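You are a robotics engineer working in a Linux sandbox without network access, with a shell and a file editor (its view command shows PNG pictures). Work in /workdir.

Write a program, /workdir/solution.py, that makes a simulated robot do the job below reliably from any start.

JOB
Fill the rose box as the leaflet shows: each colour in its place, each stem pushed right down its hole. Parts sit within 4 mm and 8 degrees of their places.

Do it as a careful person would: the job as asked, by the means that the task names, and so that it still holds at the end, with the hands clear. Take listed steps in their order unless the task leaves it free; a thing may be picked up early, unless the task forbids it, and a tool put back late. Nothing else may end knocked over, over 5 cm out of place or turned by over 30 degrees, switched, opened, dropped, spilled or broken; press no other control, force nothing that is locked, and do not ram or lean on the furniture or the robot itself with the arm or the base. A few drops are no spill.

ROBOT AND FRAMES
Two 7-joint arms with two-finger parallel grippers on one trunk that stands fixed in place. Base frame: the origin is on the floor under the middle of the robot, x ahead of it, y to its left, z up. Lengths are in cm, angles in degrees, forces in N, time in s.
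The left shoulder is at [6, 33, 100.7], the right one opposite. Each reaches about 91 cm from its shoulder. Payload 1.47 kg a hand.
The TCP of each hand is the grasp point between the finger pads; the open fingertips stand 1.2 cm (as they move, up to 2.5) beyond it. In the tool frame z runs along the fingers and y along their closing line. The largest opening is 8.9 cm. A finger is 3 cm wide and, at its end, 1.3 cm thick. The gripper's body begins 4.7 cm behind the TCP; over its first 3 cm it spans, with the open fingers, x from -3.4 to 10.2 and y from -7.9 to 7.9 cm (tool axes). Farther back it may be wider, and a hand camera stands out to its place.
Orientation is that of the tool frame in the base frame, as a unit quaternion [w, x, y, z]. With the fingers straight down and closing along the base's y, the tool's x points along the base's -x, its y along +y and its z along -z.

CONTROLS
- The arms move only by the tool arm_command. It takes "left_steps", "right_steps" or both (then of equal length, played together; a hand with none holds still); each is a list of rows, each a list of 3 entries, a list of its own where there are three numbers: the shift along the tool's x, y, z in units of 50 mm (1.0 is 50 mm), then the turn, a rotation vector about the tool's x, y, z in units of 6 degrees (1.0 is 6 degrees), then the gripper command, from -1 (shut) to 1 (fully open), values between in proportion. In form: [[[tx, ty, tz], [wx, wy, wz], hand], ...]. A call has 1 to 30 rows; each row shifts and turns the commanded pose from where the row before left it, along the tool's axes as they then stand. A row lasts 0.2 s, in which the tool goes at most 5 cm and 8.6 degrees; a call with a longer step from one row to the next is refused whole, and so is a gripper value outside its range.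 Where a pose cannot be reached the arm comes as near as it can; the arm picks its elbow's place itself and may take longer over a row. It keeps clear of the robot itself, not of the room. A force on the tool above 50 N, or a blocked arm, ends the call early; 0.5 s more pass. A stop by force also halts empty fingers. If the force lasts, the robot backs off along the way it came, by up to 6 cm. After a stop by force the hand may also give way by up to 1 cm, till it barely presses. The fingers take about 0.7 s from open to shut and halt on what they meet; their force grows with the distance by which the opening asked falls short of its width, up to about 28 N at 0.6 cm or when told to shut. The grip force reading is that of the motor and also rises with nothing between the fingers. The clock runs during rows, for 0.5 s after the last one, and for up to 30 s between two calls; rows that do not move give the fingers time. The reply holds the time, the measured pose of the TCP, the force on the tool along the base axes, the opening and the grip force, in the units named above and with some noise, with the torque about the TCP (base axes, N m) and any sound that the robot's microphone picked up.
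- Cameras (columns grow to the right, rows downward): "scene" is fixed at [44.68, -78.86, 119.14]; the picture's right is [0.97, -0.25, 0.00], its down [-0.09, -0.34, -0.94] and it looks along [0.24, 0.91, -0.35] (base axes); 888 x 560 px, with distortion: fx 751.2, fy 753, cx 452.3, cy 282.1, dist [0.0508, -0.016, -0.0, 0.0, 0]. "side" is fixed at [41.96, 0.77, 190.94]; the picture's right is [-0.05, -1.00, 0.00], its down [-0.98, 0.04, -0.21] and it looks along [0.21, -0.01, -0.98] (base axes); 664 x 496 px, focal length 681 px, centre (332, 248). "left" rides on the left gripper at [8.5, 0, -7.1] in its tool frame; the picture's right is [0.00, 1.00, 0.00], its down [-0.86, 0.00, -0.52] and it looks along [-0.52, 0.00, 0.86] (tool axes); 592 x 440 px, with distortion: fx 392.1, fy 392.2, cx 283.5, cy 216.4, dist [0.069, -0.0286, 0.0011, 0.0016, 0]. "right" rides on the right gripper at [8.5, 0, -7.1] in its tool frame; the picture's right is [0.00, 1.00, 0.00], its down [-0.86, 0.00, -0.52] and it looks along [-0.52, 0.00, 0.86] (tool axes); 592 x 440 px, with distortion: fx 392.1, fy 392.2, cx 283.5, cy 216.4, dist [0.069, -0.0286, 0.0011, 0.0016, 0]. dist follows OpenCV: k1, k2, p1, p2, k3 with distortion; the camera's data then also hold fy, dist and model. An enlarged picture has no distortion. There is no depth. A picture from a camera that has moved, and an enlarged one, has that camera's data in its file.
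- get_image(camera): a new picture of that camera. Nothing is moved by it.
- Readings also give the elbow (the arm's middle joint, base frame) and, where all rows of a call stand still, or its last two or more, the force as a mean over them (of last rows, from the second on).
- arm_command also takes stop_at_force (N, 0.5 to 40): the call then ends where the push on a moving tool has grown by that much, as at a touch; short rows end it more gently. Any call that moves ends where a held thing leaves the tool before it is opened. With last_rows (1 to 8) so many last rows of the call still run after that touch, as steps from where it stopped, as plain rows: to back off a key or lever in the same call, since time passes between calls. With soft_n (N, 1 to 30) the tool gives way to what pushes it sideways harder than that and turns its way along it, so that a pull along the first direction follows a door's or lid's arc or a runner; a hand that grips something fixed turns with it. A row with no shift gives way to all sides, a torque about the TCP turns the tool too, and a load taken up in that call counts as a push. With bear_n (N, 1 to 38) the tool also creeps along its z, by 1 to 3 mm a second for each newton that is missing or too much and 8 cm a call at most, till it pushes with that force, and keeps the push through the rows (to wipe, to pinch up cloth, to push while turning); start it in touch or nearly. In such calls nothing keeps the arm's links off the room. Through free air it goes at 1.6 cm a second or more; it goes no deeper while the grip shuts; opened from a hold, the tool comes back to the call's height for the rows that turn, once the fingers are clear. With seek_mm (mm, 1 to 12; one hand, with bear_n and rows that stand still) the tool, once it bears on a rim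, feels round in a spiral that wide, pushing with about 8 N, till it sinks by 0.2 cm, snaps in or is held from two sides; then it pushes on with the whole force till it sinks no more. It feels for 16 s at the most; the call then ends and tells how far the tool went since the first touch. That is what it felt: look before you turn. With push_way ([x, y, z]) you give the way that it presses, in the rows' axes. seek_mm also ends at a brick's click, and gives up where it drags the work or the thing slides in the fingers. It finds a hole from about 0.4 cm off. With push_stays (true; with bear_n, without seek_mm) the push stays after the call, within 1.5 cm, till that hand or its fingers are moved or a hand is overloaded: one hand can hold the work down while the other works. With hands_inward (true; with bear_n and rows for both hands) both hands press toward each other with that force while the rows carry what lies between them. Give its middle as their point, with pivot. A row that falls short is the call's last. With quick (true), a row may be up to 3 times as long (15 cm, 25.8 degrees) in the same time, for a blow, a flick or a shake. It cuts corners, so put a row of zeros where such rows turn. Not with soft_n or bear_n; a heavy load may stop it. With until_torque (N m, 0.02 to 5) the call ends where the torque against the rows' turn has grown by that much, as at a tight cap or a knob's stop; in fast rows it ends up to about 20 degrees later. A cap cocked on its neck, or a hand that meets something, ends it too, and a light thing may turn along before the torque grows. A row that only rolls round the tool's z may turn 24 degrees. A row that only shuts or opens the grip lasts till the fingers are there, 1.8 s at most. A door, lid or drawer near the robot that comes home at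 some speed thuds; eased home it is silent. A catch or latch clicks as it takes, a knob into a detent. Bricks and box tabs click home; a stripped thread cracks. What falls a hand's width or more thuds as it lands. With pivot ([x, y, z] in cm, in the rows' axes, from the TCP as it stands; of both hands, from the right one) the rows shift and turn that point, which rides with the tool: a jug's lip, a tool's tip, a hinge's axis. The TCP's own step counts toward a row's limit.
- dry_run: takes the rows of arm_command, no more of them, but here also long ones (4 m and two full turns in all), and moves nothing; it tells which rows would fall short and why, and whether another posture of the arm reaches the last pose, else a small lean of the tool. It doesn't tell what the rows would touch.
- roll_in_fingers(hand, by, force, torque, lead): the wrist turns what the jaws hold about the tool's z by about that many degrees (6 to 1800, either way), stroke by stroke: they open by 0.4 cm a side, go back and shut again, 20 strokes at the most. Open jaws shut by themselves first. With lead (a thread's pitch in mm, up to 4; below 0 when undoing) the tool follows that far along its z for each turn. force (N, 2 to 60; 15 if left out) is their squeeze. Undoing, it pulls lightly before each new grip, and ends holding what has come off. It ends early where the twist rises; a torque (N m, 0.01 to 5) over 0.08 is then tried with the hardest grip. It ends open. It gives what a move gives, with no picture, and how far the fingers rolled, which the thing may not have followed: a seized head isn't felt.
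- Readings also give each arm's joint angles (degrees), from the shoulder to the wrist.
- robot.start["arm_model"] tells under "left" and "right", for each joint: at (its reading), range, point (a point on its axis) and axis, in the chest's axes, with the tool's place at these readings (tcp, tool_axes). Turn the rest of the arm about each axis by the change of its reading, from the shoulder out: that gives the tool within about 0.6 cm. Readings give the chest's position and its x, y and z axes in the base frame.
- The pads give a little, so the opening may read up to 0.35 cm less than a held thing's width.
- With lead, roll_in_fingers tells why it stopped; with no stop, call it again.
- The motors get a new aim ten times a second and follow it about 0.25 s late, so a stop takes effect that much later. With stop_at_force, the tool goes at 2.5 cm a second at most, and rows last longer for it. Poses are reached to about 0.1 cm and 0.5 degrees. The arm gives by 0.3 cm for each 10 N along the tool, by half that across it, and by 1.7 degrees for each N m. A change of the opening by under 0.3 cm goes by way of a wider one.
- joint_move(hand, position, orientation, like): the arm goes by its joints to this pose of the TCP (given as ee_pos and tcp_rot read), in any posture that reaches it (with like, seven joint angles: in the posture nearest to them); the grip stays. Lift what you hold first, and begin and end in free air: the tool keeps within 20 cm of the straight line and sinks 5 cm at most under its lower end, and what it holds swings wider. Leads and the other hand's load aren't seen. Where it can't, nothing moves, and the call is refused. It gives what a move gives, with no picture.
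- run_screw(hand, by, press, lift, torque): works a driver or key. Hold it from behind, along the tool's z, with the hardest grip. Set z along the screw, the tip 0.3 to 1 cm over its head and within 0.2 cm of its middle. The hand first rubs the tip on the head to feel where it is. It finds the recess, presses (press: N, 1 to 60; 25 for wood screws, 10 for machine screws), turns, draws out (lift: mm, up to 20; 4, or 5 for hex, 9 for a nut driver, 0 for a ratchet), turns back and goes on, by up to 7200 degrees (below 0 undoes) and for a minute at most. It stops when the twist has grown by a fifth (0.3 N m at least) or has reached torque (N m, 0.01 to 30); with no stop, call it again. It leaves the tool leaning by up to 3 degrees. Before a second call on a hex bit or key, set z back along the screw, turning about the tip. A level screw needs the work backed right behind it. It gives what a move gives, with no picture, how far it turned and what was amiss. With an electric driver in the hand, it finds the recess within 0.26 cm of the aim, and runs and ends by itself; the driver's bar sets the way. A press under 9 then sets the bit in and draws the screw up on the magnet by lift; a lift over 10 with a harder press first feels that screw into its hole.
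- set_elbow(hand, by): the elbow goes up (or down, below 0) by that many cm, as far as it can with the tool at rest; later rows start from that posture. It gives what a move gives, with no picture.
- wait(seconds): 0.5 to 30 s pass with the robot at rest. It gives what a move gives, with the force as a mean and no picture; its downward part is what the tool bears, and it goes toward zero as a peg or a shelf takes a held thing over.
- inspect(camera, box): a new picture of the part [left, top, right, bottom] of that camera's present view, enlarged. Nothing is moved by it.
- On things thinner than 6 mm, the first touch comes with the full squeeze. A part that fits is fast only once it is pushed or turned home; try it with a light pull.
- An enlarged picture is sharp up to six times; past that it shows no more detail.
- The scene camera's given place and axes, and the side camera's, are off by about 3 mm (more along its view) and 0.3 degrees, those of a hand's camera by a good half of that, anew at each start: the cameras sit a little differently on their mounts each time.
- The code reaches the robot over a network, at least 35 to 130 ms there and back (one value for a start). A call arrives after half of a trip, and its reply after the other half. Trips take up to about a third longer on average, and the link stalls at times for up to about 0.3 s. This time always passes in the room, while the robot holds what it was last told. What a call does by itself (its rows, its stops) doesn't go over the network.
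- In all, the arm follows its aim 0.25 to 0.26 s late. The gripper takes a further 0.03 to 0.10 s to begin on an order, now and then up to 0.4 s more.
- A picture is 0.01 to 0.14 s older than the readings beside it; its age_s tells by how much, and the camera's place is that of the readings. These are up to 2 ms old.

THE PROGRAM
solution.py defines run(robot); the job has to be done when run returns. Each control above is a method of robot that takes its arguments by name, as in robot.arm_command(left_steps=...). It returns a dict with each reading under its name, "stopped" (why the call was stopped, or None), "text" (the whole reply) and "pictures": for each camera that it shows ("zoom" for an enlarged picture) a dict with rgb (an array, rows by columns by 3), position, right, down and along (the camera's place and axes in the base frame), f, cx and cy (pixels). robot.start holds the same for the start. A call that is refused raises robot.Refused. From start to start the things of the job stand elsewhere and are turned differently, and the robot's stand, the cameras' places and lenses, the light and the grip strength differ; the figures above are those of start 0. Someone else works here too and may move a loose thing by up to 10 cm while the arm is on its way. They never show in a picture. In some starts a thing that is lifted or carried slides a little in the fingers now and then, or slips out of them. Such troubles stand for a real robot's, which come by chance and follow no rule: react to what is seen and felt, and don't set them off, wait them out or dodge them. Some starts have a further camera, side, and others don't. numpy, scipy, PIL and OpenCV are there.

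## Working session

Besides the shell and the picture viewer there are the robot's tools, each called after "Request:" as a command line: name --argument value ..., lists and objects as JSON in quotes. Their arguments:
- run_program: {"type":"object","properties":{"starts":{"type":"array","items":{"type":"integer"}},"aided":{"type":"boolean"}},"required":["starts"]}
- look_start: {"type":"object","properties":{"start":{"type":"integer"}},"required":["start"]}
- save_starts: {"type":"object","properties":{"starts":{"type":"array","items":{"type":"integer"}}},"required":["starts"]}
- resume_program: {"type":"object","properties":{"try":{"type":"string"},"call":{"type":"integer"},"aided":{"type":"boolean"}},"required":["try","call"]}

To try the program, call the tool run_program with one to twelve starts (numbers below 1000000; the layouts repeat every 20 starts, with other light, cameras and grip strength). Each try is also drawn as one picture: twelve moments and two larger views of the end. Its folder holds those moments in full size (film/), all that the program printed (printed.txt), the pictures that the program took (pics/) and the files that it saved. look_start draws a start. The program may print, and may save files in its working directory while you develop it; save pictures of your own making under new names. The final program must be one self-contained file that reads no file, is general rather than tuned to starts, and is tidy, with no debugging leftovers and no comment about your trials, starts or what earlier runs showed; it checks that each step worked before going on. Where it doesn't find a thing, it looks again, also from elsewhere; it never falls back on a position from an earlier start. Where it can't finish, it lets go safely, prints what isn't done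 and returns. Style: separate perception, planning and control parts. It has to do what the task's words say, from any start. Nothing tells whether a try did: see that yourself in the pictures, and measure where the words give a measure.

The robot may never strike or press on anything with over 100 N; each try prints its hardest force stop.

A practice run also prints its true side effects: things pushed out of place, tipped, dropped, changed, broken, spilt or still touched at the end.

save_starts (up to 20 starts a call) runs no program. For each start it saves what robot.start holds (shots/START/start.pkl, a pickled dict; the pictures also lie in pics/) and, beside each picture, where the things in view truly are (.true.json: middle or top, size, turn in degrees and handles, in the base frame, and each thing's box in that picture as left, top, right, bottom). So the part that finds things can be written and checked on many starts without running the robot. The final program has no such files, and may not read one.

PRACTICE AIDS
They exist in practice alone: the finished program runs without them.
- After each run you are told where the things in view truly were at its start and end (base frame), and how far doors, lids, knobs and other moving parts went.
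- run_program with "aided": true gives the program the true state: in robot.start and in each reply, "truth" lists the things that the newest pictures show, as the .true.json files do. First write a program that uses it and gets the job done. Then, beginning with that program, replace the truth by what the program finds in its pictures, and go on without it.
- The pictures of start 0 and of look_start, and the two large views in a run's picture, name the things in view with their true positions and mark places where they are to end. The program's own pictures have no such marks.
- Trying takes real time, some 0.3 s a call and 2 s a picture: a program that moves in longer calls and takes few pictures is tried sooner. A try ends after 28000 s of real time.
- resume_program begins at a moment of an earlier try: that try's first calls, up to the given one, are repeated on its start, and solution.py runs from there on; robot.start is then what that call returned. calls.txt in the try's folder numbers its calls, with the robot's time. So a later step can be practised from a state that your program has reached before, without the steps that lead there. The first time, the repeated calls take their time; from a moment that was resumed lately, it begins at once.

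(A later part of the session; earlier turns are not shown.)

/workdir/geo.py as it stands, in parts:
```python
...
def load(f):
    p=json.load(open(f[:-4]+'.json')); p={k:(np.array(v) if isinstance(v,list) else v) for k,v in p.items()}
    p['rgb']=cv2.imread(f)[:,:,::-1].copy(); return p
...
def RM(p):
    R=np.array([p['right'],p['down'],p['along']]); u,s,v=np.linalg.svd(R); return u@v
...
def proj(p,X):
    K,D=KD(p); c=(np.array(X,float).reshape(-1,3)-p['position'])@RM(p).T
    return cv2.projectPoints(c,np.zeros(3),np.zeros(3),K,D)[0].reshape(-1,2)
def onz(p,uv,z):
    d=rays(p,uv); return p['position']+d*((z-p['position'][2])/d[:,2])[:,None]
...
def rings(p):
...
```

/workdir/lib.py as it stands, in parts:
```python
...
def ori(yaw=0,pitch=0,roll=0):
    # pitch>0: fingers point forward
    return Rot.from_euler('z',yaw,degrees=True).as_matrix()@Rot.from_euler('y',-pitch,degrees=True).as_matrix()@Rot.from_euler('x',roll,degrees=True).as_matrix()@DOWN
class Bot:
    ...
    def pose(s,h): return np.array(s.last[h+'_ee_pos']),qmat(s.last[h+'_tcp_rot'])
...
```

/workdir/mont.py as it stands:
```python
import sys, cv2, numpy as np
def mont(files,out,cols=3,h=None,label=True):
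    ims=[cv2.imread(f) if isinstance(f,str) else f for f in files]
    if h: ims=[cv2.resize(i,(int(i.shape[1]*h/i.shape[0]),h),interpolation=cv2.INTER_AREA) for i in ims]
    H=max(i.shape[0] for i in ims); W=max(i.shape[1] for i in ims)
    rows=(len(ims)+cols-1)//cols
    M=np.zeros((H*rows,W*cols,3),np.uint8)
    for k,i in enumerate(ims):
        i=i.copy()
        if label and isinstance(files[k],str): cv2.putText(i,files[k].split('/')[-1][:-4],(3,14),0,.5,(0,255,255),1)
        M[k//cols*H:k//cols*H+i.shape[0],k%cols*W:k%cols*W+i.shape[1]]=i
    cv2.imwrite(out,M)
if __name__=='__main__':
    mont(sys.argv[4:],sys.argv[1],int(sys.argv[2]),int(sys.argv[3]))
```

```bash
cd /workdir; grep -E "^(right|left) [0-9]|row|reach" runs/005_start0/printed.txt | cut -c1-250
```

```text
right 6.1 cmd [ 48. -33. 104.] err [-0.02 -0.02  0.01] [ 0.01 -0.04  0.06] [-20.7, -19.7, 13.0, 127.1, 18.2, 64.1, 120.0] None
left 7.4 cmd [ 48.  33. 104.] err [ 0.02 -0.06  0.01] [-0.04 -0.02  0.19] [-21.7, -19.9, 13.9, 127.2, 18.6, 64.0, 120.0] None
right 8.2 cmd [ 48. -33. 104.] err [-0.01  0.02 -0.02] [0.08 0.1  0.08] [-20.7, -19.7, 13.0, 127.2, 18.2, 64.1, 120.0] None
right 9.5 cmd [ 48. -33. 104.] err [-0.01  0.02 -0.02] [-0.03  0.06  0.06] [-20.7, -19.7, 13.0, 127.2, 18.2, 64.1, 120.0] None
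right 11.4 cmd [ 62. -24. 100.] err [-0.1   0.1  -0.04] [0.08 0.1  0.08] [-14.6, 9.5, 22.1, 104.6, 6.9, 55.0, 138.4] None
right 13.5 cmd [ 60.  -8. 102.] err [-0.17  0.01 -0.02] [-0.03  0.06  0.06] [-0.7, 13.1, 26.5, 97.8, -0.7, 56.3, 159.8] None
right 15.1 cmd [ 60.  -8. 102.] err [-0.17 -0.01 -0.02] [-0.03  0.06  0.06] [-0.7, 13.1, 26.5, 97.8, -0.7, 56.3, 159.8] None
right 16.7 cmd [ 58.  -4. 100.] err [-0.13 -0.02 -0.09] [ 0.03 -0.11 -0.09] [24.1, 24.0, 6.6, 80.1, -2.8, 75.9, 175.9] None
right 19.1 cmd [66. -4. 98.] err [-0.08  0.   -0.23] [0.   0.16 0.  ] [19.7, 44.8, 12.5, 51.0, -8.8, 85.1, 119.4] None
right 20.9 cmd [66.  0. 98.] err [-0.14 -0.01 -0.02] [ 0.21  0.14 -0.1 ] [23.9, 54.9, 15.5, 33.1, -12.5, 92.9, 92.5] None
right 23.7 cmd [62. -6. 96.] err [ 0.02 -0.05 -0.12] [-0.03 -0.21 -0.09] [8.1, 17.1, 15.3, 104.7, 16.7, 39.8, 130.9] None
right 25.3 cmd [66. -3. 94.] err [-0.07  0.07 -0.05] [-0.09 -0.09  0.05] [19.9, 30.5, 7.0, 84.6, 1.8, 51.0, 159.4] None
right 26.7 cmd [73.7 -3.2 96. ] err [-0.12 -0.04  0.08] [ 0.01 -0.04  0.06] [19.4, 48.8, 5.6, 50.7, 1.5, 66.7, 157.0] None
right 28.1 cmd [73.7 -3.2 90. ] err [-0.26  0.07 -0.03] [ 0.01 -0.04  0.06] [19.4, 49.1, 5.3, 60.2, 2.1, 57.0, 156.3] None
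right 29.3 cmd [73.7 -3.2 89.5] err [-0.22  0.02 -0.09] [ 0.01 -0.04  0.06] [19.3, 49.4, 5.2, 60.7, 2.1, 56.2, 156.2] None
right 30.5 cmd [73.7 -3.2 89. ] err [-0.2   0.02 -0.07] [ 0.01 -0.04  0.06] [19.4, 49.5, 5.2, 61.1, 2.2, 55.6, 156.1] None
right 31.6 cmd [73.5 -3.2 89. ] err [-0.12  0.05 -0.05] [ 0.01 -0.04  0.06] [19.4, 49.3, 5.2, 61.6, 2.2, 55.4, 156.2] None
right 32.8 cmd [73.7 -3.2 89. ] err [-0.15  0.01 -0.15] [ 0.01 -0.04  0.06] [19.4, 49.8, 5.2, 60.9, 2.2, 55.6, 156.1] None
right 34.1 cmd [73.7 -3.2 96. ] err [ 0.06  0.29 -0.2 ] [ 0.01 -0.04  0.06] [20.2, 50.0, 4.6, 49.1, 2.3, 67.1, 156.9] None
right hand would fall short: row 3, 4, 5, 6, 7, 8, 9, 10, 11, 12 (row 3: the arm is stretched; short by 0.8 cm and 0.0 degrees; no clear posture reaches the last pose from here)
right 37.4 cmd [ 48. -33. 104.] err [-0.27 -0.44  0.02] [ 0.01 -0.04  0.06] [-1.9, -19.7, -3.9, 127.8, 11.5, 62.7, 124.7] None
left 38.1 cmd [ 48.  33. 104.] err [-0.02  0.01  0.03] [ 0.06 -0.08  0.16] [-21.7, -19.9, 13.9, 127.2, 18.5, 64.0, 119.9] None
left 39.5 cmd [ 48.  33. 104.] err [-0.02  0.02  0.03] [ 0.06 -0.08  0.16] [-21.7, -19.9, 13.9, 127.2, 18.5, 64.1, 119.9] None
left 41.4 cmd [ 62.  24. 100.] err [ 0.08 -0.1   0.24] [ 0.06 -0.08  0.16] [-15.5, 9.7, 23.2, 104.0, 6.4, 55.3, 138.9] None
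left 43.4 cmd [ 60.   8. 102.] err [ 0.07 -0.2   0.03] [ 0.06 -0.08  0.16] [-1.1, 13.8, 27.3, 97.1, -1.5, 56.5, 160.5] None
left 45.1 cmd [ 60.   8. 102.] err [ 0.07 -0.18  0.03] [ 0.06 -0.08  0.16] [-1.1, 13.8, 27.3, 97.1, -1.5, 56.5, 160.5] None
left 46.7 cmd [ 58.   4. 100.] err [ 0.  -0.1 -0.1] [ 0.07 -0.14 -0.17] [25.5, 24.4, 4.9, 79.5, -2.1, 76.1, 175.4] None
left 49.1 cmd [66.  4. 98.] err [ 0.11 -0.07  0.02] [-0.    0.16 -0.  ] [20.6, 45.5, 11.0, 49.4, -7.8, 85.9, 118.9] None
left 50.9 cmd [66.  0. 98.] err [ 0.01 -0.14 -0.03] [-0.1  -0.06  0.  ] [25.0, 56.6, 13.9, 29.9, -11.6, 94.1, 91.9] None
left 53.7 cmd [62.  6. 96.] err [-0.13  0.04 -0.03] [-0.16  0.13 -0.06] [9.3, 16.8, 13.9, 104.7, 17.6, 40.4, 130.2] None
left 55.3 cmd [66.  3. 94.] err [ 0.14 -0.04 -0.1 ] [ 0.09 -0.09 -0.05] [20.8, 30.8, 5.7, 84.1, 2.6, 51.1, 158.9] None
left 56.7 cmd [73.7  3.2 96. ] err [-0.29  0.04 -0.02] [ 0.09 -0.09 -0.05] [19.9, 48.2, 4.5, 51.9, 2.4, 66.1, 156.7] None
left 58.1 cmd [73.7  3.2 90. ] err [-0.29 -0.02 -0.18] [ 0.09 -0.09 -0.05] [18.4, 49.0, 7.0, 60.7, 0.5, 56.6, 157.0] None
left 59.4 cmd [73.7  3.2 89.5] err [-0.18 -0.09 -0.19] [ 0.09 -0.09 -0.05] [18.4, 49.6, 6.9, 60.6, 0.5, 56.1, 157.0] None
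left 60.5 cmd [73.7  3.2 89. ] err [-0.15 -0.09 -0.16] [ 0.09 -0.09 -0.05] [18.4, 49.9, 6.9, 60.9, 0.5, 55.6, 156.9] None
left 61.7 cmd [73.5  3.2 89. ] err [-0.15 -0.02 -0.14] [ 0.09 -0.09 -0.05] [18.4, 49.2, 6.9, 61.9, 0.6, 55.1, 156.9] None
left 62.8 cmd [73.7  3.2 89. ] err [-0.13  0.01 -0.13] [ 0.09 -0.09 -0.05] [18.4, 49.9, 6.9, 60.8, 0.6, 55.6, 156.8] None
left 64.2 cmd [73.7  3.2 96. ] err [-0.1   0.13  0.04] [ 0.09 -0.09 -0.05] [19.0, 48.6, 6.3, 51.2, 1.0, 66.4, 157.2] None
left hand would fall short: row 3, 4, 5, 6, 7, 8, 9, 10, 11, 12 (row 3: the arm is stretched; short by 0.7 cm and 0.0 degrees; no clear posture reaches the last pose from here)
left 67.4 cmd [ 48.  33. 104.] err [-0.26 -0.08  0.03] [ 0.09 -0.09 -0.05] [-0.9, -19.9, -4.0, 128.0, 11.3, 62.4, 125.6] None
```

```bash
cd /workdir; cat > ba.py <<'E'
from geo import *
import glob,sys
from scipy.optimize import least_squares
from scipy.spatial.transform import Rotation as Rot
np.set_printoptions(precision=3,suppress=True,linewidth=150)
def grid(c):
    a=c[3]; u=np.array([np.cos(a),np.sin(a),0]); v=np.array([-np.sin(a),np.cos(a),0])
    return np.array([c[:3]+c[4]*(i*u+j*v) for i in(-.5,.5) for j in(-1.5,-.5,.5,1.5)])
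c0=np.array([66.6,-.2,80.85,np.radians(-2.2),6.4])
obs=[]
for f in sorted(glob.glob(sys.argv[1]+'/pics/*.png')):
    if '000_' in f or not('right' in f or 'left' in f): continue
    p=load(f); G=grid(c0); uv=[];ids=[]
    for c,d,a,ad in rings(p):
        X=onz(p,[d],80.85)[0]; e=np.linalg.norm(G-X,axis=1)
        if e.min()<1: uv.append(d); ids.append(e.argmin())
    if ids: obs.append((f,int('left' in f),p,np.array(uv),ids))
def res(x,split=False):
    G=grid(x[:5]); out=[]
    for f,h,p,uv,ids in obs:
        m=x[5+6*h:11+6*h]; R=RM(p); q=dict(p); q['position']=p['position']+m[:3]@R
        R2=Rot.from_rotvec(m[3:]).as_matrix().T@R; q['right'],q['down'],q['along']=R2
        out.append((proj(q,G[ids])-uv).ravel())
    if split: return out
    return np.concatenate(out+[x[5:].reshape(-1,3)[::2].ravel()/.2*.3,x[5:].reshape(-1,3)[1::2].ravel()/.003*.3])
r=least_squares(res,np.r_[c0,np.zeros(12)],loss='soft_l1')
print(r.x[:5],np.degrees(r.x[3])); print(r.x[5:].reshape(-1,3)*np.array([1,57.3,1,57.3])[:,None])
for o,e,e0 in zip(obs,res(r.x,True),res(np.r_[r.x[:5],np.zeros(12)],True)): print(o[0][-13:],len(o[4]),o[2]['age_s'],e.reshape(-1,2).mean(0),e.std().round(2),e0.reshape(-1,2).mean(0))
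E
python3 ba.py runs/005_start0;  python3 mont.py pics/m.jpg 4 330 $(ls runs/005_start0/pics/*right.png | grep -v -E "000_|side")
```

```text
[66.494 -0.241 81.008 -0.039  6.389] -2.217432516671606
[[-0.204 -0.031  0.065]
 [-0.016  0.237  0.12 ]
 [-0.007  0.013  0.293]
 [ 0.19  -0.027  0.255]]
008_right.png 5 0.031 [-0.042 -0.044] 0.1 [-0.766 -0.051]
010_right.png 8 0.044 [0.062 0.011] 0.1 [-0.651 -0.086]
012_right.png 8 0.047 [-0.057  0.081] 0.11 [-0.77  -0.017]
015_right.png 8 0.036 [-0.092  0.338] 0.26 [-0.937 -0.002]
017_right.png 6 0.05 [ 0.261 -0.115] 0.21 [-1.076 -0.313]
019_right.png 5 0.04 [ 0.227 -0.22 ] 0.23 [-1.197 -0.337]
022_right.png 5 0.045 [ 0.003 -0.051] 0.08 [-1.398 -0.188]
024_right.png 6 0.024 [-0.189 -0.128] 0.07 [-2.121 -0.272]
026_right.png 3 0.026 [-0.018  0.078] 0.09 [-2.041  0.164]
028_right.png 2 0.039 [-0.157  0.549] 0.4 [-3.692  0.438]
035_right.png 3 0.049 [-0.05  -0.398] 0.18 [-2.157 -0.303]
/042_left.png 4 0.05 [-0.105 -0.04 ] 0.09 [ 0.479 -1.714]
/045_left.png 8 0.04 [ 0.181 -0.168] 0.23 [ 0.21  -0.775]
/047_left.png 6 0.03 [ 0.175 -0.027] 0.12 [ 0.067 -0.319]
/049_left.png 7 0.042 [0.125 0.115] 0.11 [-0.553 -0.935]
/052_left.png 5 0.023 [-0.334 -0.041] 0.16 [-0.425  0.063]
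/054_left.png 4 0.026 [-0.369  0.067] 0.23 [-0.355  0.03 ]
/056_left.png 5 0.051 [-0.246  0.299] 0.29 [-0.79   0.587]
/059_left.png 5 0.03 [ 0.207 -0.243] 0.25 [0.2   0.088]
/061_left.png 2 0.032 [ 0.225 -0.062] 0.18 [1.759 0.357]
/063_left.png 2 0.055 [ 0.081 -0.032] 0.16 [ 2.058 -0.218]
/070_left.png 2 0.051 [-0.088  0.332] 0.23 [1.509 0.745]
```

View /workdir/pics/m.jpg

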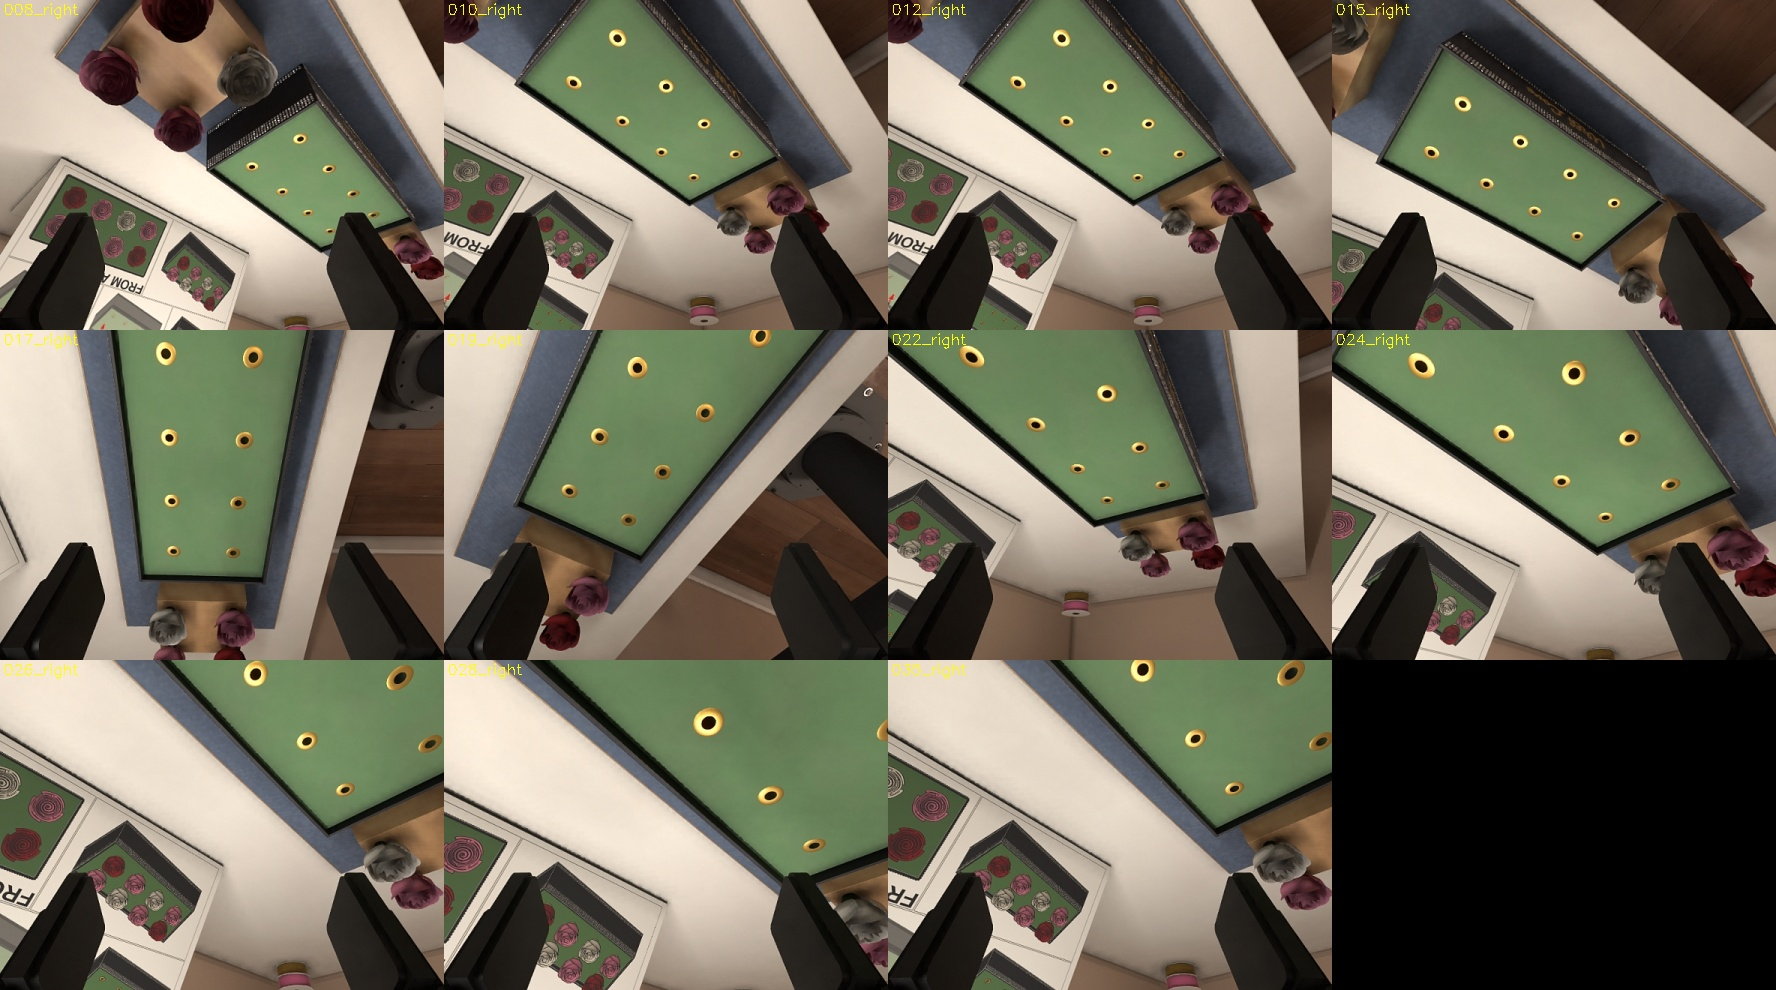

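```bash
cd /workdir; cat > proto.py <<'E'
Z=np.array([0,0,1.])
def run(robot):
    b=Bot(robot); cmd={}; S={'right':1,'left':-1}; log=[]
    def mv(h,p,R=None,step=4.,hold=1,**kw):
        p=np.array(p,float); R=cmd[h][1] if R is None else R
        rows=b.rows(h,p,R,step,p0=cmd[h][0],R0=cmd[h][1])+[[[0,0,0],[0,0,0],b.grip[h]]]*hold
        b.last=robot.arm_command(**{h+'_steps':rows},**kw); cmd[h]=(p,R)
        if b.last['stopped']:
            print('   STOP',b.last['stopped'][:150]); cmd[h]=(b.pose(h)[0],R)
        if 'sound' in b.last['text'] or 'heard' in b.last['text']: print([l for l in b.last['text'].split('\n') if 'sound' in l or 'heard' in l])
    def fine(h,p):
        for i in range(3):
            e=p-b.pose(h)[0]
            if np.linalg.norm(e)<.06: break
            mv(h,cmd[h][0]+e*.8)
    def grip(h,cm):
        b.grip[h]=float(np.clip(cm/8.9*2-1,-1,1)); b.last=robot.arm_command(**{h+'_steps':[[[0,0,0],[0,0,0],b.grip[h]]]})
    n=[0]
    def pic(h,tag):
        p=b.pic(h); log.append(dict(tag=tag,hand=h,truth=b.img.get('truth'),tcp={k:b.pose(k) for k in S},opening=b.last[h+'_opening'],position=p['position'])); return p
    def tr(name,X):
        t=[x for x in b.img['truth'] if x['name'].endswith(name)]
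        return min(t,key=lambda x:np.linalg.norm(np.array(x['centre'])-X)) if t else None
    def st(h): return f"{b.last[h+'_ee_pos']} F{b.last[h+'_ft_force']} op {b.last[h+'_opening']} {b.last[h+'_finger_force']}"
    for h,s in S.items():
        R=ori(46*s,15); q=Rot.from_matrix(R).as_quat()[[3,0,1,2]]; p=np.array([48,-33*s,104.])
        b.last=robot.joint_move(hand=h,position=p.tolist(),orientation=q.tolist(),like=[10,0,-10,90,0,70,135]); cmd[h]=(p,R)
    T=[t for t in robot.start['truth'] if t['name'].endswith('rose')]
    box=[t for t in robot.start['truth'] if t['name']=='rose box'][0]
    c=np.array([*box['centre'][:2],80.9,np.radians(box['yaw']+90)])
    def grid(c):
        u=np.array([np.cos(c[3]),np.sin(c[3]),0]); v=np.array([-u[1],u[0],0])
        return np.array([c[:3]+6.4*(i*u+j*v) for i in(.5,-.5) for j in(1.5,.5,-.5,-1.5)])
    for h,s in S.items():
        mv(h,[62,-26*s,102],ori(46*s,5)); pic(h,'stand')
        mv(h,[64,-8*s,100],ori(90*s,0)); pic(h,'cal')
        mv(h,[60,-10*s,102],ori(46*s,15)); pic(h,'cal')
        mv(h,[66,-18*s,100],ori(35*s,30)); pic(h,'leaflet')
        mv(h,[52,-28*s,102],ori(46*s,15))
    plan=['red','pink','white','pink','pink','white','pink','red']
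    for k in [1,0,2,3,6,7,5,4]:
        h='left' if k%4<2 else 'right'; o='left' if h=='right' else 'right'; s=S[h]
        R=ori(46*s,15)
        r=min([t for t in T if t['name'].startswith(plan[k]) and t['centre'][1]*s<0],key=lambda t:abs(t['centre'][1])); T.remove(r)
        P=np.array([*r['centre'][:2],84.4]); print('== hole',k,h,r['name'],P)
        b.grip[h]=6/8.9*2-1
        mv(h,P+9*Z,R); pic(h,f'pre{k}')
        W=np.array([c[0]-19*.707,c[1]-6.4*s+19*.707*s,94.5])
        if np.linalg.norm(cmd[o][0]-W)>1: b.grip[o]=1.; mv(o,W,ori(-46*s,35))
        t=tr('rose',P-4.7*Z); 
        if np.linalg.norm(np.array(t['centre'][:2])-P[:2])>.2: print('  MOVED',t); P[:2]=t['centre'][:2]; mv(h,P+9*Z)
        mv(h,P,step=2); fine(h,P); grip(h,0); print('  grip',st(h)); off=b.pose(h)[0]-P
        pic(h,f'grip{k}')
        mv(h,P+11.5*Z,step=1.5); pic(h,f'lift{k}'); t=tr('rose',P+7*Z); print('  lift',st(h),np.round(t['centre']-b.pose(h)[0],2),t['tilt'])
        mv(h,grid(c)[k]+15*Z,step=3)
        p=pic(h,f'over{k}'); t=tr('rose',b.pose(h)[0]-4.5*Z); print('  over',st(h),np.round(t['centre']-b.pose(h)[0],2),t['tilt'])
        bx=tr('rose box',c[:3])
        if bx and np.linalg.norm(np.array(bx['centre'][:2])-c[:2])>.25: print('  BOX MOVED',bx); c=np.array([*bx['centre'][:2],80.9,np.radians(bx['yaw']+90)]); mv(h,grid(c)[k]+15*Z)
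        Hh=grid(c)[k]
        mv(h,Hh+10.7*Z,step=2); p=pic(h,f'near{k}')
        t=tr('rose',b.pose(h)[0]-4.5*Z); d=t['centre']-b.pose(h)[0]; print('  near',st(h),np.round(d,2),t['tilt'])
        q=pic(o,f'watch{k}')
        Rq=np.array([q['right'],q['down'],q['along']]); cc=Rq@(Hh+3*Z-q['position']); u,v=q['cx']+q['f']*cc[0]/cc[2],q['cy']+q['f']*cc[1]/cc[2]
        robot.inspect(camera=o,box=[int(u-99),int(v-73),int(u+99),int(v+73)])
        if b.last[h+'_opening']<3 or abs(d[2]+4.7)>2: print('  LOST',t); break
        rs=[onz(p,[x[1]],80.9)[0] for x in rings(p)]
        if rs:
            X=min(rs,key=lambda X:np.linalg.norm(X-Hh)); print('  ring',np.round(X-Hh,2))
            if np.linalg.norm(X-Hh)<.6: Hh=(X+Hh)/2
        G=Hh+9.8*Z-np.r_[d[:2],0]*(1.9 if t['tilt']>1 else 0)
        mv(h,G); fine(h,G); z0=cmd[h][0].copy()
        for dz in ([1.2,2,3,4,5,5.5,5.8,6.1,6.4] if k in(1,2) else [1.5,6.5]):
            mv(h,z0-dz*Z,step=.5,hold=2 if k in(1,2) else 0,stop_at_force=12); print('  in',st(h))
            if b.last['stopped'] or b.last[h+'_ft_force'][2]>12: break
        pic(h,f'in{k}'); t=tr('rose',Hh); print('  seated',np.round(t['centre']-Hh,2),t['centre'][2],t['tilt'],t['yaw'])
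        if t['centre'][2]>84: print('  FAIL'); break
        grip(h,5.6); mv(h,cmd[h][0]+9*Z,step=2); pic(h,f'done{k}'); t=tr('rose',Hh); print('  left',np.round(t['centre']-Hh,2),t['centre'][2],t['tilt'],t['yaw'],tr('rose box',Hh) and tr('rose box',Hh)['centre'])
    for h,s in S.items():
        mv(h,[cmd[h][0][0],cmd[h][0][1],98]); mv(h,[52,-28*s,102],ori(46*s,15))
    pickle.dump(log,open('log.pkl','wb'))
E
cat lib.py geo.py proto.py > solution.py
```

```text
(no output)
```

Request:
run_program --starts '[0]' --aided true

```text
start 0: the program ran to its end; ended at 245 s after 234 calls; force stops 0; side effects: none; picture: runs/006_start0/film.png
truly, at the start (base frame, cm): rose box middle [66.6, -0.2, 78.3], turned -92.0 degrees; red rose middle [61.5, -27.5, 79.7], turned -92.0 degrees; pink rose middle [63.3, 19.9, 79.7], turned -92.0 degrees; white rose middle [71.3, 19.6, 79.7], turned -92.0 degrees; pink rose middle [69.8, -20.3, 79.7], turned -92.0 degrees; pink rose middle [71.6, 27.1, 79.7], turned -92.0 degrees; white rose middle [61.8, -20.0, 79.7], turned -92.0 degrees; pink rose middle [69.5, -27.8, 79.7], turned -92.0 degrees; red rose middle [63.6, 27.4, 79.7], turned -92.0 degrees; flower stand middle [65.7, -23.9, 77.5], turned -92.0 degrees; rose box project board middle [66.6, -0.2, 74.4], turned -92.0 degrees
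truly, at the end (base frame, cm): rose box middle [66.6, -0.2, 78.3], turned -92.0 degrees; red rose middle [63.1, -9.6, 80.5], turned -92.0 degrees; pink rose middle [69.9, 2.8, 80.5], turned -93.0 degrees; white rose middle [63.5, 3.2, 80.5], turned -93.0 degrees; pink rose middle [69.5, -9.9, 80.5], turned -92.0 degrees; pink rose middle [63.7, 9.6, 80.5], turned -93.0 degrees; white rose middle [69.6, -3.4, 80.5], turned -92.0 degrees; pink rose middle [63.2, -3.3, 80.5], turned -92.0 degrees; red rose middle [70.2, 9.3, 80.5], turned -92.0 degrees; flower stand middle [65.7, -23.9, 77.5], turned -92.0 degrees; flower stand middle [67.4, 23.5, 77.5], turned -93.0 degrees; rose box project board middle [66.6, -0.2, 74.4], turned -92.0 degrees
9, 91.72] F[0.0, 0.4, -0.6] op 4.43 27.6 [-0.08 -0.01 -4.72] 0
  ring [-0.18  0.13  0.  ]
  in [63.11, -3.32, 89.26] F[0.8, -0.5, 0.5] op 4.43 28.5
   STOP stopped in row 10 (right hand): the force on the tool changed by as much as was asked; the commanded pose now lies on the row's line, as far along as 
  in [63.23, -3.31, 85.2] F[0.1, -0.3, 0.7] op 4.43 27.7
  seated [-0.   -0.08 -0.4 ] 80.5 0 -92.0
  left [-0.   -0.08 -0.4 ] 80.5 0 -92.0 [66.6, -0.2, 78.3]
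== hole 7 right red rose [ 61.5 -27.5  84.4]
  grip [61.51, -27.55, 84.41] F[0.2, 0.4, 0.7] op 4.45 28.0
  lift [61.48, -27.72, 95.91] F[0.7, -0.9, -0.6] op 4.45 27.8 [ 0.02  0.02 -4.71] 0
  over [62.9, -9.63, 96.0] F[0.8, -0.5, -0.7] op 4.45 27.8 [ 0.    0.03 -4.7 ] 0
  near [62.85, -9.78, 91.64] F[-0.2, 0.5, 0.2] op 4.45 28.1 [ 0.05  0.08 -4.74] 0
  in [63.06, -9.79, 89.15] F[-1.6, 0.8, 0.0] op 4.45 27.7
   STOP stopped in row 10 (right hand): the force on the tool changed by as much as was asked; the commanded pose now lies on the row's line, as far along as 
  in [63.12, -9.64, 85.21] F[-0.8, -0.8, 1.1] op 4.45 27.9
  seated [ 0.03 -0.02 -0.4 ] 80.5 2 -92.0
  left [ 0.03 -0.02 -0.4 ] 80.5 0 -92.0 [66.6, -0.2, 78.3]
== hole 5 left white rose [71.3 19.6 84.4]
  grip [71.33, 19.61, 84.46] F[1.3, -0.2, 0.5] op 4.46 28.1
  lift [71.21, 19.81, 95.76] F[-0.7, -0.3, -0.5] op 4.46 27.6 [-0.01 -0.11 -4.76] 1
  over [63.39, 2.95, 95.5] F[0.0, -0.1, -0.2] op 4.46 28.1 [ 0.01 -0.15 -4.8 ] 1
  near [63.44, 3.13, 91.26] F[0.2, -0.2, -0.2] op 4.46 27.7 [ 0.06 -0.13 -4.76] 2
  ring [0.14 6.44 0.  ]
  in [63.36, 3.39, 89.31] F[-0.1, 0.1, 1.5] op 4.46 27.5
  in [63.44, 3.3, 85.2] F[-2.2, -1.2, 10.4] op 4.46 28.3
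  seated [-0.01  0.09 -0.4 ] 80.5 2 -92.0
  left [-0.01  0.09 -0.4 ] 80.5 0 -93.0 [66.6, -0.2, 78.3]
== hole 4 left pink rose [71.6 27.1 84.4]
  grip [71.63, 27.14, 84.43] F[-0.1, -0.2, -0.3] op 4.5 27.7
  lift [71.77, 27.14, 95.9] F[-0.5, -0.6, 0.6] op 4.5 28.4 [-0.07  0.06 -4.7 ] 1
  over [63.65, 9.62, 95.37] F[0.4, 0.3, -0.8] op 4.5 27.4 [-0.05 -0.02 -4.77] 1
  near [63.73, 9.69, 91.2] F[0.3, -0.1, 1.1] op 4.5 27.6 [-0.03  0.01 -4.7 ] 1
  in [63.85, 9.58, 89.24] F[-0.4, 0.2, -0.7] op 4.5 27.8
   STOP stopped in row 10 (left hand): the force on the tool changed by as much as was asked; the commanded pose now lies on the row's line, as far along as t
  in [63.81, 9.56, 85.25] F[-0.4, -1.2, 0.1] op 4.5 28.3
  seated [ 0.06  0.09 -0.4 ] 80.5 1 -93.0
  left [-0.04  0.09 -0.4 ] 80.5 0 -93.0 [66.6, -0.2, 78.3]
```

```bash
cd /workdir; head -60 runs/006_start0/printed.txt | cut -c1-200; ls runs/006_start0
```

```text
== hole 1 left pink rose [63.3 19.9 84.4]
  grip [63.3, 19.93, 84.37] F[-0.6, -1.1, 0.4] op 4.47 27.4
  lift [63.26, 20.16, 96.02] F[0.7, 0.5, -0.3] op 4.47 27.7 [ 0.04 -0.06 -4.62] 1
  over [69.89, 3.11, 95.85] F[-0.5, 0.4, 0.1] op 4.47 27.7 [ 0.01 -0.11 -4.65] 1
  near [69.87, 3.06, 91.67] F[0.2, -0.5, 0.0] op 4.47 27.6 [ 0.03 -0.06 -4.67] 1
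  ring [-0.1  -0.13  0.  ]
  in [69.89, 2.78, 89.43] F[1.8, 1.4, 0.5] op 4.47 27.9
  in [69.92, 2.69, 88.67] F[0.9, 1.4, 0.7] op 4.47 28.1
  in [69.9, 2.7, 87.86] F[1.8, 1.7, 1.1] op 4.47 27.9
  in [69.92, 2.72, 86.98] F[2.2, 1.8, 1.5] op 4.47 28.2
  in [69.9, 2.77, 85.72] F[0.7, 1.2, -0.8] op 4.47 27.4
  in [69.91, 2.79, 85.32] F[0.5, 0.8, 0.5] op 4.47 28.3
  in [69.93, 2.77, 85.17] F[-0.6, 2.8, 4.5] op 4.47 27.8
  in [69.94, 2.75, 85.16] F[-1.3, 2.5, 6.7] op 4.47 28.4
  in [70.01, 2.71, 85.14] F[-2.0, 2.6, 10.3] op 4.47 27.5
  seated [ 0.04 -0.02 -0.4 ] 80.5 2 -92.0
  left [ 0.04 -0.02 -0.4 ] 80.5 0 -93.0 [66.6, -0.2, 78.3]
== hole 0 left red rose [63.6 27.4 84.4]
  grip [63.7, 27.44, 84.48] F[-0.5, 0.5, 3.3] op 4.47 27.8
  lift [63.76, 27.31, 96.02] F[-0.5, 0.3, 0.3] op 4.47 27.6 [-0.06 -0.01 -4.82] 0
  over [70.29, 9.19, 95.8] F[-0.2, 0.7, -0.6] op 4.47 27.7 [ 0.01  0.01 -4.8 ] 0
  near [70.24, 9.36, 91.59] F[-0.3, -0.2, 1.0] op 4.47 28.0 [-0.04  0.04 -4.79] 0
  in [70.14, 9.29, 89.28] F[-0.3, -2.2, -0.2] op 4.47 27.4
   STOP stopped in row 10 (left hand): the force on the tool changed by as much as was asked; the commanded pose now lies on the row's line, as far along as t
  in [70.24, 9.14, 85.3] F[-0.8, -1.1, 1.5] op 4.47 27.6
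  seated [ 0.07 -0.08 -0.4 ] 80.5 1 -92.0
  left [ 0.07 -0.08 -0.4 ] 80.5 0 -92.0 [66.6, -0.2, 78.3]
== hole 2 right white rose [ 61.8 -20.   84.4]
  grip [61.73, -19.89, 84.3] F[-0.3, 0.2, -0.1] op 4.42 27.5
  lift [61.91, -19.91, 95.83] F[0.4, -1.0, -1.2] op 4.42 28.0 [-0.01 -0.19 -4.53] 2
  over [69.62, -3.41, 95.83] F[-0.6, -0.6, -0.4] op 4.42 27.6 [ 0.08 -0.09 -4.53] 2
  near [69.74, -3.33, 91.43] F[0.5, 0.7, 0.0] op 4.42 27.7 [ 0.06 -0.17 -4.53] 2
  ring [-0.14  0.06  0.  ]
  in [69.42, -3.18, 89.55] F[0.9, -0.5, -0.3] op 4.42 27.8
  in [69.55, -3.13, 88.8] F[1.1, -2.4, -0.8] op 4.42 27.2
  in [69.61, -3.09, 87.76] F[1.7, -2.2, 1.8] op 4.42 28.2
  in [69.55, -3.17, 87.02] F[2.9, -1.8, 2.7] op 4.42 28.1
  in [69.52, -3.21, 86.35] F[2.1, -3.9, 6.5] op 4.42 27.4
  in [69.54, -3.2, 85.98] F[1.0, -5.2, 7.6] op 4.42 27.3
  in [69.52, -3.23, 85.69] F[0.9, -5.6, 7.0] op 4.42 27.9
  in [69.56, -3.24, 85.41] F[-1.3, -4.2, 9.3] op 4.42 27.4
  in [69.55, -3.25, 85.07] F[-0.3, -4.8, 7.8] op 4.42 28.5
  seated [-0.02  0.08 -0.4 ] 80.5 3 -93.0
  left [-0.02 -0.02 -0.4 ] 80.5 0 -92.0 [66.6, -0.2, 78.3]
== hole 3 right pink rose [ 69.8 -20.3  84.4]
  grip [69.83, -20.44, 84.43] F[0.5, -0.1, 1.0] op 4.45 27.9
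  lift [69.82, -19.99, 95.69] F[0.0, -0.3, -0.5] op 4.45 27.8 [-0.02 -0.01 -4.69] 1
  over [69.37, -9.39, 95.69] F[-0.4, -0.5, -0.4] op 4.45 27.7 [ 0.03 -0.01 -4.69] 1
  near [69.47, -9.6, 91.48] F[0.8, -0.4, 0.1] op 4.45 27.6 [ 0.03  0.   -4.68] 1
  ring [-0.18  0.12  0.  ]
  in [69.37, -9.9, 89.13] F[-0.1, -0.3, 0.3] op 4.45 27.8
   STOP stopped in row 10 (right hand): the force on the tool changed by as much as was asked; the commanded pose now lies on the row's line, as far along as 
  in [69.43, -9.95, 85.22] F[-0.4, 0.8, 1.0] op 4.45 28.1
  seated [ 0.13 -0.05 -0.4 ] 80.5 1 -92.0
  left [ 0.13 -0.05 -0.4 ] 80.5 0 -92.0 [66.6, -0.2, 78.3]
== hole 6 right pink rose [ 69.5 -27.8  84.4]
  grip [69.55, -27.78, 84.39] F[0.5, -0.3, 0.2] op 4.43 27.7
  lift [69.65, -27.9, 95.78] F[-0.3, 0.3, 0.1] op 4.43 27.9 [-0.05  0.   -4.68] 0
  over [63.6, -3.45, 95.86] F[0.2, -0.8, -0.1] op 4.43 27.7 [-0.1  -0.05 -4.66] 0
  near [63.48, -3.29, 91.72] F[0.0, 0.4, -0.6] op 4.43 27.6 [-0.08 -0.01 -4.72] 0
calls.txt
film
film.png
log.pkl
pics
printed.txt
solution.py
```

```bash
cd /workdir; python3 - <<'E'
s=open('proto.py').read()
s=s.replace("def run(robot):\n","def run(robot):\n    import sys; sys.stdout=open('log.txt','w',buffering=1)\n    try: run2(robot)\n    finally: pickle.dump(log,open('log.pkl','wb'))\nlog=[]\ndef run2(robot):\n").replace("; log=[]\n","\n").replace("    pickle.dump(log,open('log.pkl','wb'))\n","",1) if False else s
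s=s.replace("    pickle.dump(log,open('log.pkl','wb'))\n","").replace("; log=[]\n","\n")
s=s.replace("def run(robot):\n","log=[]\ndef run(robot):\n    import sys; sys.stdout=open('log.txt','w',buffering=1)\n    try: run2(robot)\n    finally: pickle.dump(log,open('log.pkl','wb'))\ndef run2(robot):\n")
s=s.replace("80.9","81.0").replace("[1.2,2,3,4,5,5.5,5.8,6.1,6.4] if k in(1,2) else [1.5,6.5]","[1.5,6.5]").replace("hold=2 if k in(1,2) else 0","hold=0")
s=s.replace("print('   STOP',b.last['stopped'][:150])","print('   STOP',b.last['stopped'][:110] if 'as much as' not in b.last['stopped'] else 'force')")
open('proto.py','w').write(s)
E
cat lib.py geo.py proto.py > solution.py
```

```text
(no output)
```

Request:
run_program --starts '[1,2,3,6,8,9,11,12]' --aided true

```text
start 1: the program ran to its end; ended at 83 s after 70 calls; force stops 0; side effects: roses is still touched; picture: runs/007_start1/film.png
truly, at the start (base frame, cm): rose box middle [69.5, 0.4, 78.3], turned -90.0 degrees; red rose middle [65.4, -27.1, 79.7], turned -90.0 degrees; pink rose middle [65.7, 20.4, 79.7], turned -90.0 degrees; white rose middle [73.7, 20.3, 79.7], turned -90.0 degrees; pink rose middle [73.4, -19.7, 79.7], turned -90.0 degrees; pink rose middle [73.7, 27.8, 79.7], turned -90.0 degrees; white rose middle [65.4, -19.6, 79.7], turned -90.0 degrees; pink rose middle [73.4, -27.2, 79.7], turned -90.0 degrees; red rose middle [65.7, 27.9, 79.7], turned -90.0 degrees; flower stand middle [69.7, 24.1, 77.5], turned -90.0 degrees
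truly, at the end (base frame, cm): rose box middle [69.6, 0.4, 78.3], turned -90.0 degrees; red rose middle [65.4, -27.1, 79.7], turned -90.0 degrees; pink rose middle [72.7, 3.6, 80.5], turned -90.0 degrees; white rose middle [73.7, 20.3, 79.7], turned -90.0 degrees; pink rose middle [73.4, -19.7, 79.7], turned -90.0 degrees; pink rose middle [73.7, 27.8, 79.7], turned -90.0 degrees; white rose middle [65.4, -19.6, 79.7], turned -90.0 degrees; pink rose middle [73.4, -27.2, 79.7], turned -90.0 degrees; red rose middle [51.3, 27.8, 96.7], turned -83.0 degrees; flower stand middle [69.7, 24.1, 77.5], turned -90.0 degrees; flower stand middle [69.4, -23.4, 77.5], turned -90.0 degrees; rose box project board middle [69.6, 0.4, 74.4], turned -90.0 degrees

start 2: the program ran to its end; ended at 228 s after 220 calls; force stops 0; side effects: none; picture: runs/007_start2/film.png
truly, at the start (base frame, cm): rose box middle [66.6, 0.0, 78.3], turned -89.0 degrees; red rose middle [63.1, -27.6, 79.7], turned -89.0 degrees; pink rose middle [62.2, 19.9, 79.7], turned -89.0 degrees; white rose middle [70.2, 20.1, 79.7], turned -89.0 degrees; pink rose middle [71.0, -19.9, 79.7], turned -89.0 degrees; pink rose middle [70.0, 27.6, 79.7], turned -89.0 degrees; white rose middle [63.0, -20.1, 79.7], turned -89.0 degrees; pink rose middle [71.1, -27.4, 79.7], turned -89.0 degrees; red rose middle [62.0, 27.4, 79.7], turned -89.0 degrees
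truly, at the end (base frame, cm): rose box middle [66.6, 0.0, 78.3], turned -89.0 degrees; red rose middle [63.6, -9.6, 80.5], turned -89.0 degrees; pink rose middle [69.7, 3.2, 80.5], turned -82.0 degrees; white rose middle [63.3, 3.1, 80.5], turned -89.0 degrees; pink rose middle [70.0, -9.6, 80.5], turned -89.0 degrees; pink rose middle [63.2, 9.5, 80.5], turned -89.0 degrees; white rose middle [69.8, -3.1, 80.5], turned -83.0 degrees; pink rose middle [63.5, -3.3, 80.5], turned -89.0 degrees; red rose middle [69.5, 9.7, 80.5], turned -80.0 degrees; flower stand middle [66.1, 23.7, 77.5], turned -89.0 degrees; flower stand middle [67.0, -23.8, 77.5], turned -89.0 degrees; rose box project board middle [66.6, 0.0, 74.4], turned -89.0 degrees

start 3: the program ran to its end; ended at 228 s after 213 calls; force stops 0; side effects: none; picture: runs/007_start3/film.png
truly, at the start (base frame, cm): rose box middle [65.7, 0.1, 78.3], turned -90.0 degrees; red rose middle [61.9, -27.4, 79.7], turned -90.0 degrees; pink rose middle [61.6, 20.1, 79.7], turned -90.0 degrees; white rose middle [69.6, 20.2, 79.7], turned -90.0 degrees; pink rose middle [69.8, -19.8, 79.7], turned -90.0 degrees; pink rose middle [69.6, 27.7, 79.7], turned -90.0 degrees; white rose middle [61.8, -19.9, 79.7], turned -90.0 degrees; pink rose middle [69.9, -27.3, 79.7], turned -90.0 degrees; red rose middle [61.6, 27.6, 79.7], turned -90.0 degrees
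truly, at the end (base frame, cm): rose box middle [65.7, 0.1, 78.3], turned -90.0 degrees; red rose middle [62.6, -9.5, 80.5], turned -90.0 degrees; pink rose middle [68.9, 3.4, 80.5], turned -90.0 degrees; white rose middle [62.5, 3.4, 80.5], turned -90.0 degrees; pink rose middle [69.0, -9.5, 80.5], turned -90.0 degrees; pink rose middle [62.4, 9.8, 80.5], turned -90.0 degrees; white rose middle [69.0, -3.1, 80.5], turned -90.0 degrees; pink rose middle [62.6, -3.0, 80.5], turned -89.0 degrees; red rose middle [68.8, 9.7, 80.5], turned -90.0 degrees; flower stand middle [65.6, 23.9, 77.5], turned -90.0 degrees; flower stand middle [65.9, -23.6, 77.5], turned -90.0 degrees; rose box project board middle [65.7, 0.1, 74.4], turned -90.0 degrees

start 6: the program ran to its end; ended at 236 s after 225 calls; force stops 0; side effects: none; picture: runs/007_start6/film.png
truly, at the start (base frame, cm): rose box middle [64.8, 0.2, 78.3], turned -90.0 degrees; red rose middle [60.8, -27.3, 79.7], turned -90.0 degrees; pink rose middle [60.8, 20.2, 79.7], turned -90.0 degrees; white rose middle [68.8, 20.2, 79.7], turned -90.0 degrees; pink rose middle [68.8, -19.8, 79.7], turned -90.0 degrees; pink rose middle [68.8, 27.7, 79.7], turned -90.0 degrees; white rose middle [60.8, -19.8, 79.7], turned -90.0 degrees; pink rose middle [68.8, -27.3, 79.7], turned -90.0 degrees; red rose middle [60.8, 27.7, 79.7], turned -90.0 degrees
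truly, at the end (base frame, cm): rose box middle [64.9, 0.2, 78.3], turned -90.0 degrees; red rose middle [61.6, -9.4, 80.5], turned -90.0 degrees; pink rose middle [68.2, 3.5, 80.5], turned -90.0 degrees; white rose middle [61.8, 3.4, 80.5], turned -90.0 degrees; pink rose middle [68.0, -9.4, 80.5], turned -90.0 degrees; pink rose middle [61.8, 9.8, 80.5], turned -90.0 degrees; white rose middle [68.2, -3.0, 80.5], turned -90.0 degrees; pink rose middle [61.7, -3.0, 80.5], turned -90.0 degrees; red rose middle [68.2, 9.8, 80.5], turned -90.0 degrees; flower stand middle [64.8, -23.6, 77.5], turned -90.0 degrees; flower stand middle [64.8, 23.9, 77.5], turned -90.0 degrees; rose box project board middle [64.8, 0.2, 74.4], turned -90.0 degrees

start 8: the program ran to its end; ended at 122 s after 119 calls; force stops 0; side effects: roses is still touched; picture: runs/007_start8/film.png
truly, at the start (base frame, cm): rose box middle [67.1, -0.6, 78.3], turned -92.0 degrees; red rose middle [62.1, -28.0, 79.7], turned -92.0 degrees; pink rose middle [63.7, 19.5, 79.7], turned -92.0 degrees; white rose middle [71.7, 19.2, 79.7], turned -92.0 degrees; pink rose middle [70.4, -20.7, 79.7], turned -92.0 degrees; pink rose middle [72.0, 26.7, 79.7], turned -92.0 degrees; white rose middle [62.4, -20.5, 79.7], turned -92.0 degrees; pink rose middle [70.1, -28.2, 79.7], turned -92.0 degrees; red rose middle [64.0, 27.0, 79.7], turned -92.0 degrees
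truly, at the end (base frame, cm): rose box middle [67.1, -0.7, 78.3], turned -92.0 degrees; red rose middle [62.1, -28.0, 79.7], turned -92.0 degrees; pink rose middle [70.4, 2.4, 80.5], turned -92.0 degrees; white rose middle [71.7, 19.2, 79.7], turned -92.0 degrees; pink rose middle [51.6, -28.2, 97.1], turned -92.0 degrees; pink rose middle [72.0, 26.7, 79.7], turned -92.0 degrees; white rose middle [70.2, -4.0, 80.5], turned -92.0 degrees; pink rose middle [70.1, -28.2, 79.7], turned -92.0 degrees; red rose middle [70.6, 8.8, 80.5], turned -92.0 degrees; flower stand middle [66.3, -24.4, 77.5], turned -92.0 degrees; flower stand middle [67.9, 23.1, 77.5], turned -92.0 degrees; rose box project board middle [67.1, -0.6, 74.4], turned -92.0 degrees

start 9: the program ran to its end; ended at 227 s after 219 calls; force stops 0; side effects: none; picture: runs/007_start9/film.png
truly, at the start (base frame, cm): rose box middle [70.5, 0.1, 78.3], turned -94.0 degrees; red rose middle [64.8, -27.1, 79.7], turned -94.0 degrees; pink rose middle [67.8, 20.3, 79.7], turned -94.0 degrees; white rose middle [75.8, 19.8, 79.7], turned -94.0 degrees; pink rose middle [73.2, -20.2, 79.7], turned -94.0 degrees; pink rose middle [76.3, 27.2, 79.7], turned -94.0 degrees; white rose middle [65.2, -19.6, 79.7], turned -94.0 degrees; pink rose middle [72.7, -27.6, 79.7], turned -94.0 degrees; red rose middle [68.3, 27.8, 79.7], turned -94.0 degrees; flower stand middle [72.0, 23.8, 77.5], turned -94.0 degrees
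truly, at the end (base frame, cm): rose box middle [70.6, 0.0, 78.3], turned -94.0 degrees; red rose middle [66.7, -9.3, 80.5], turned -96.0 degrees; pink rose middle [74.0, 3.1, 80.5], turned -94.0 degrees; white rose middle [67.6, 3.4, 80.5], turned -94.0 degrees; pink rose middle [73.2, -9.8, 80.5], turned -94.0 degrees; pink rose middle [68.0, 9.9, 80.5], turned -94.0 degrees; white rose middle [73.5, -3.4, 80.5], turned -94.0 degrees; pink rose middle [67.2, -2.9, 80.5], turned -94.0 degrees; red rose middle [74.4, 9.5, 80.5], turned -94.0 degrees; flower stand middle [69.0, -23.7, 77.5], turned -94.0 degrees; flower stand middle [72.1, 23.8, 77.5], turned -94.0 degrees; rose box project board middle [70.5, 0.1, 74.4], turned -94.0 degrees

start 11: the program ran to its end; ended at 207 s after 207 calls; force stops 0; side effects: none; picture: runs/007_start11/film.png
truly, at the start (base frame, cm): rose box middle [69.6, 0.2, 78.3], turned -86.0 degrees; red rose middle [67.7, -27.6, 79.7], turned -86.0 degrees; pink rose middle [64.1, 19.8, 79.7], turned -86.0 degrees; white rose middle [72.1, 20.4, 79.7], turned -86.0 degrees; pink rose middle [75.1, -19.5, 79.7], turned -86.0 degrees; pink rose middle [71.5, 27.9, 79.7], turned -86.0 degrees; white rose middle [67.1, -20.1, 79.7], turned -86.0 degrees; pink rose middle [75.6, -27.0, 79.7], turned -86.0 degrees; red rose middle [63.5, 27.3, 79.7], turned -86.0 degrees
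truly, at the end (base frame, cm): rose box middle [69.6, 0.1, 78.3], turned -86.0 degrees; red rose middle [67.1, -9.7, 80.5], turned -86.0 degrees; pink rose middle [72.6, 3.6, 80.5], turned -85.0 degrees; white rose middle [66.1, 3.1, 80.5], turned -86.0 degrees; pink rose middle [73.6, -9.2, 80.5], turned -86.0 degrees; pink rose middle [65.6, 9.4, 80.5], turned -86.0 degrees; white rose middle [73.1, -2.8, 80.5], turned -86.0 degrees; pink rose middle [66.7, -3.3, 80.5], turned -85.0 degrees; red rose middle [72.1, 9.9, 80.5], turned -85.0 degrees; flower stand middle [67.8, 23.8, 77.5], turned -86.0 degrees; flower stand middle [71.4, -23.5, 77.5], turned -86.0 degrees; rose box project board middle [69.6, 0.1, 74.4], turned -86.0 degrees

start 12: the program ran to its end; ended at 228 s after 217 calls; force stops 0; side effects: none; picture: runs/007_start12/film.png
truly, at the start (base frame, cm): rose box middle [67.7, -0.1, 78.3], turned -86.0 degrees; red rose middle [65.8, -27.9, 79.7], turned -86.0 degrees; pink rose middle [62.2, 19.5, 79.7], turned -86.0 degrees; white rose middle [70.2, 20.1, 79.7], turned -86.0 degrees; pink rose middle [73.2, -19.8, 79.7], turned -86.0 degrees; pink rose middle [69.6, 27.6, 79.7], turned -86.0 degrees; white rose middle [65.2, -20.4, 79.7], turned -86.0 degrees; pink rose middle [73.8, -27.3, 79.7], turned -86.0 degrees; red rose middle [61.6, 27.0, 79.7], turned -86.0 degrees
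truly, at the end (base frame, cm): rose box middle [67.7, -0.2, 78.3], turned -86.0 degrees; red rose middle [65.3, -9.9, 80.5], turned -85.0 degrees; pink rose middle [70.7, 3.2, 80.5], turned -85.0 degrees; white rose middle [64.3, 2.8, 80.5], turned -85.0 degrees; pink rose middle [71.7, -9.5, 80.5], turned -85.0 degrees; pink rose middle [63.8, 9.1, 80.5], turned -86.0 degrees; white rose middle [71.2, -3.1, 80.5], turned -86.0 degrees; pink rose middle [64.8, -3.6, 80.5], turned -85.0 degrees; red rose middle [70.2, 9.6, 80.5], turned -85.0 degrees; flower stand middle [65.9, 23.5, 77.5], turned -86.0 degrees; flower stand middle [69.5, -23.8, 77.5], turned -86.0 degrees; rose box project board middle [67.7, -0.1, 74.4], turned -86.0 degrees
```

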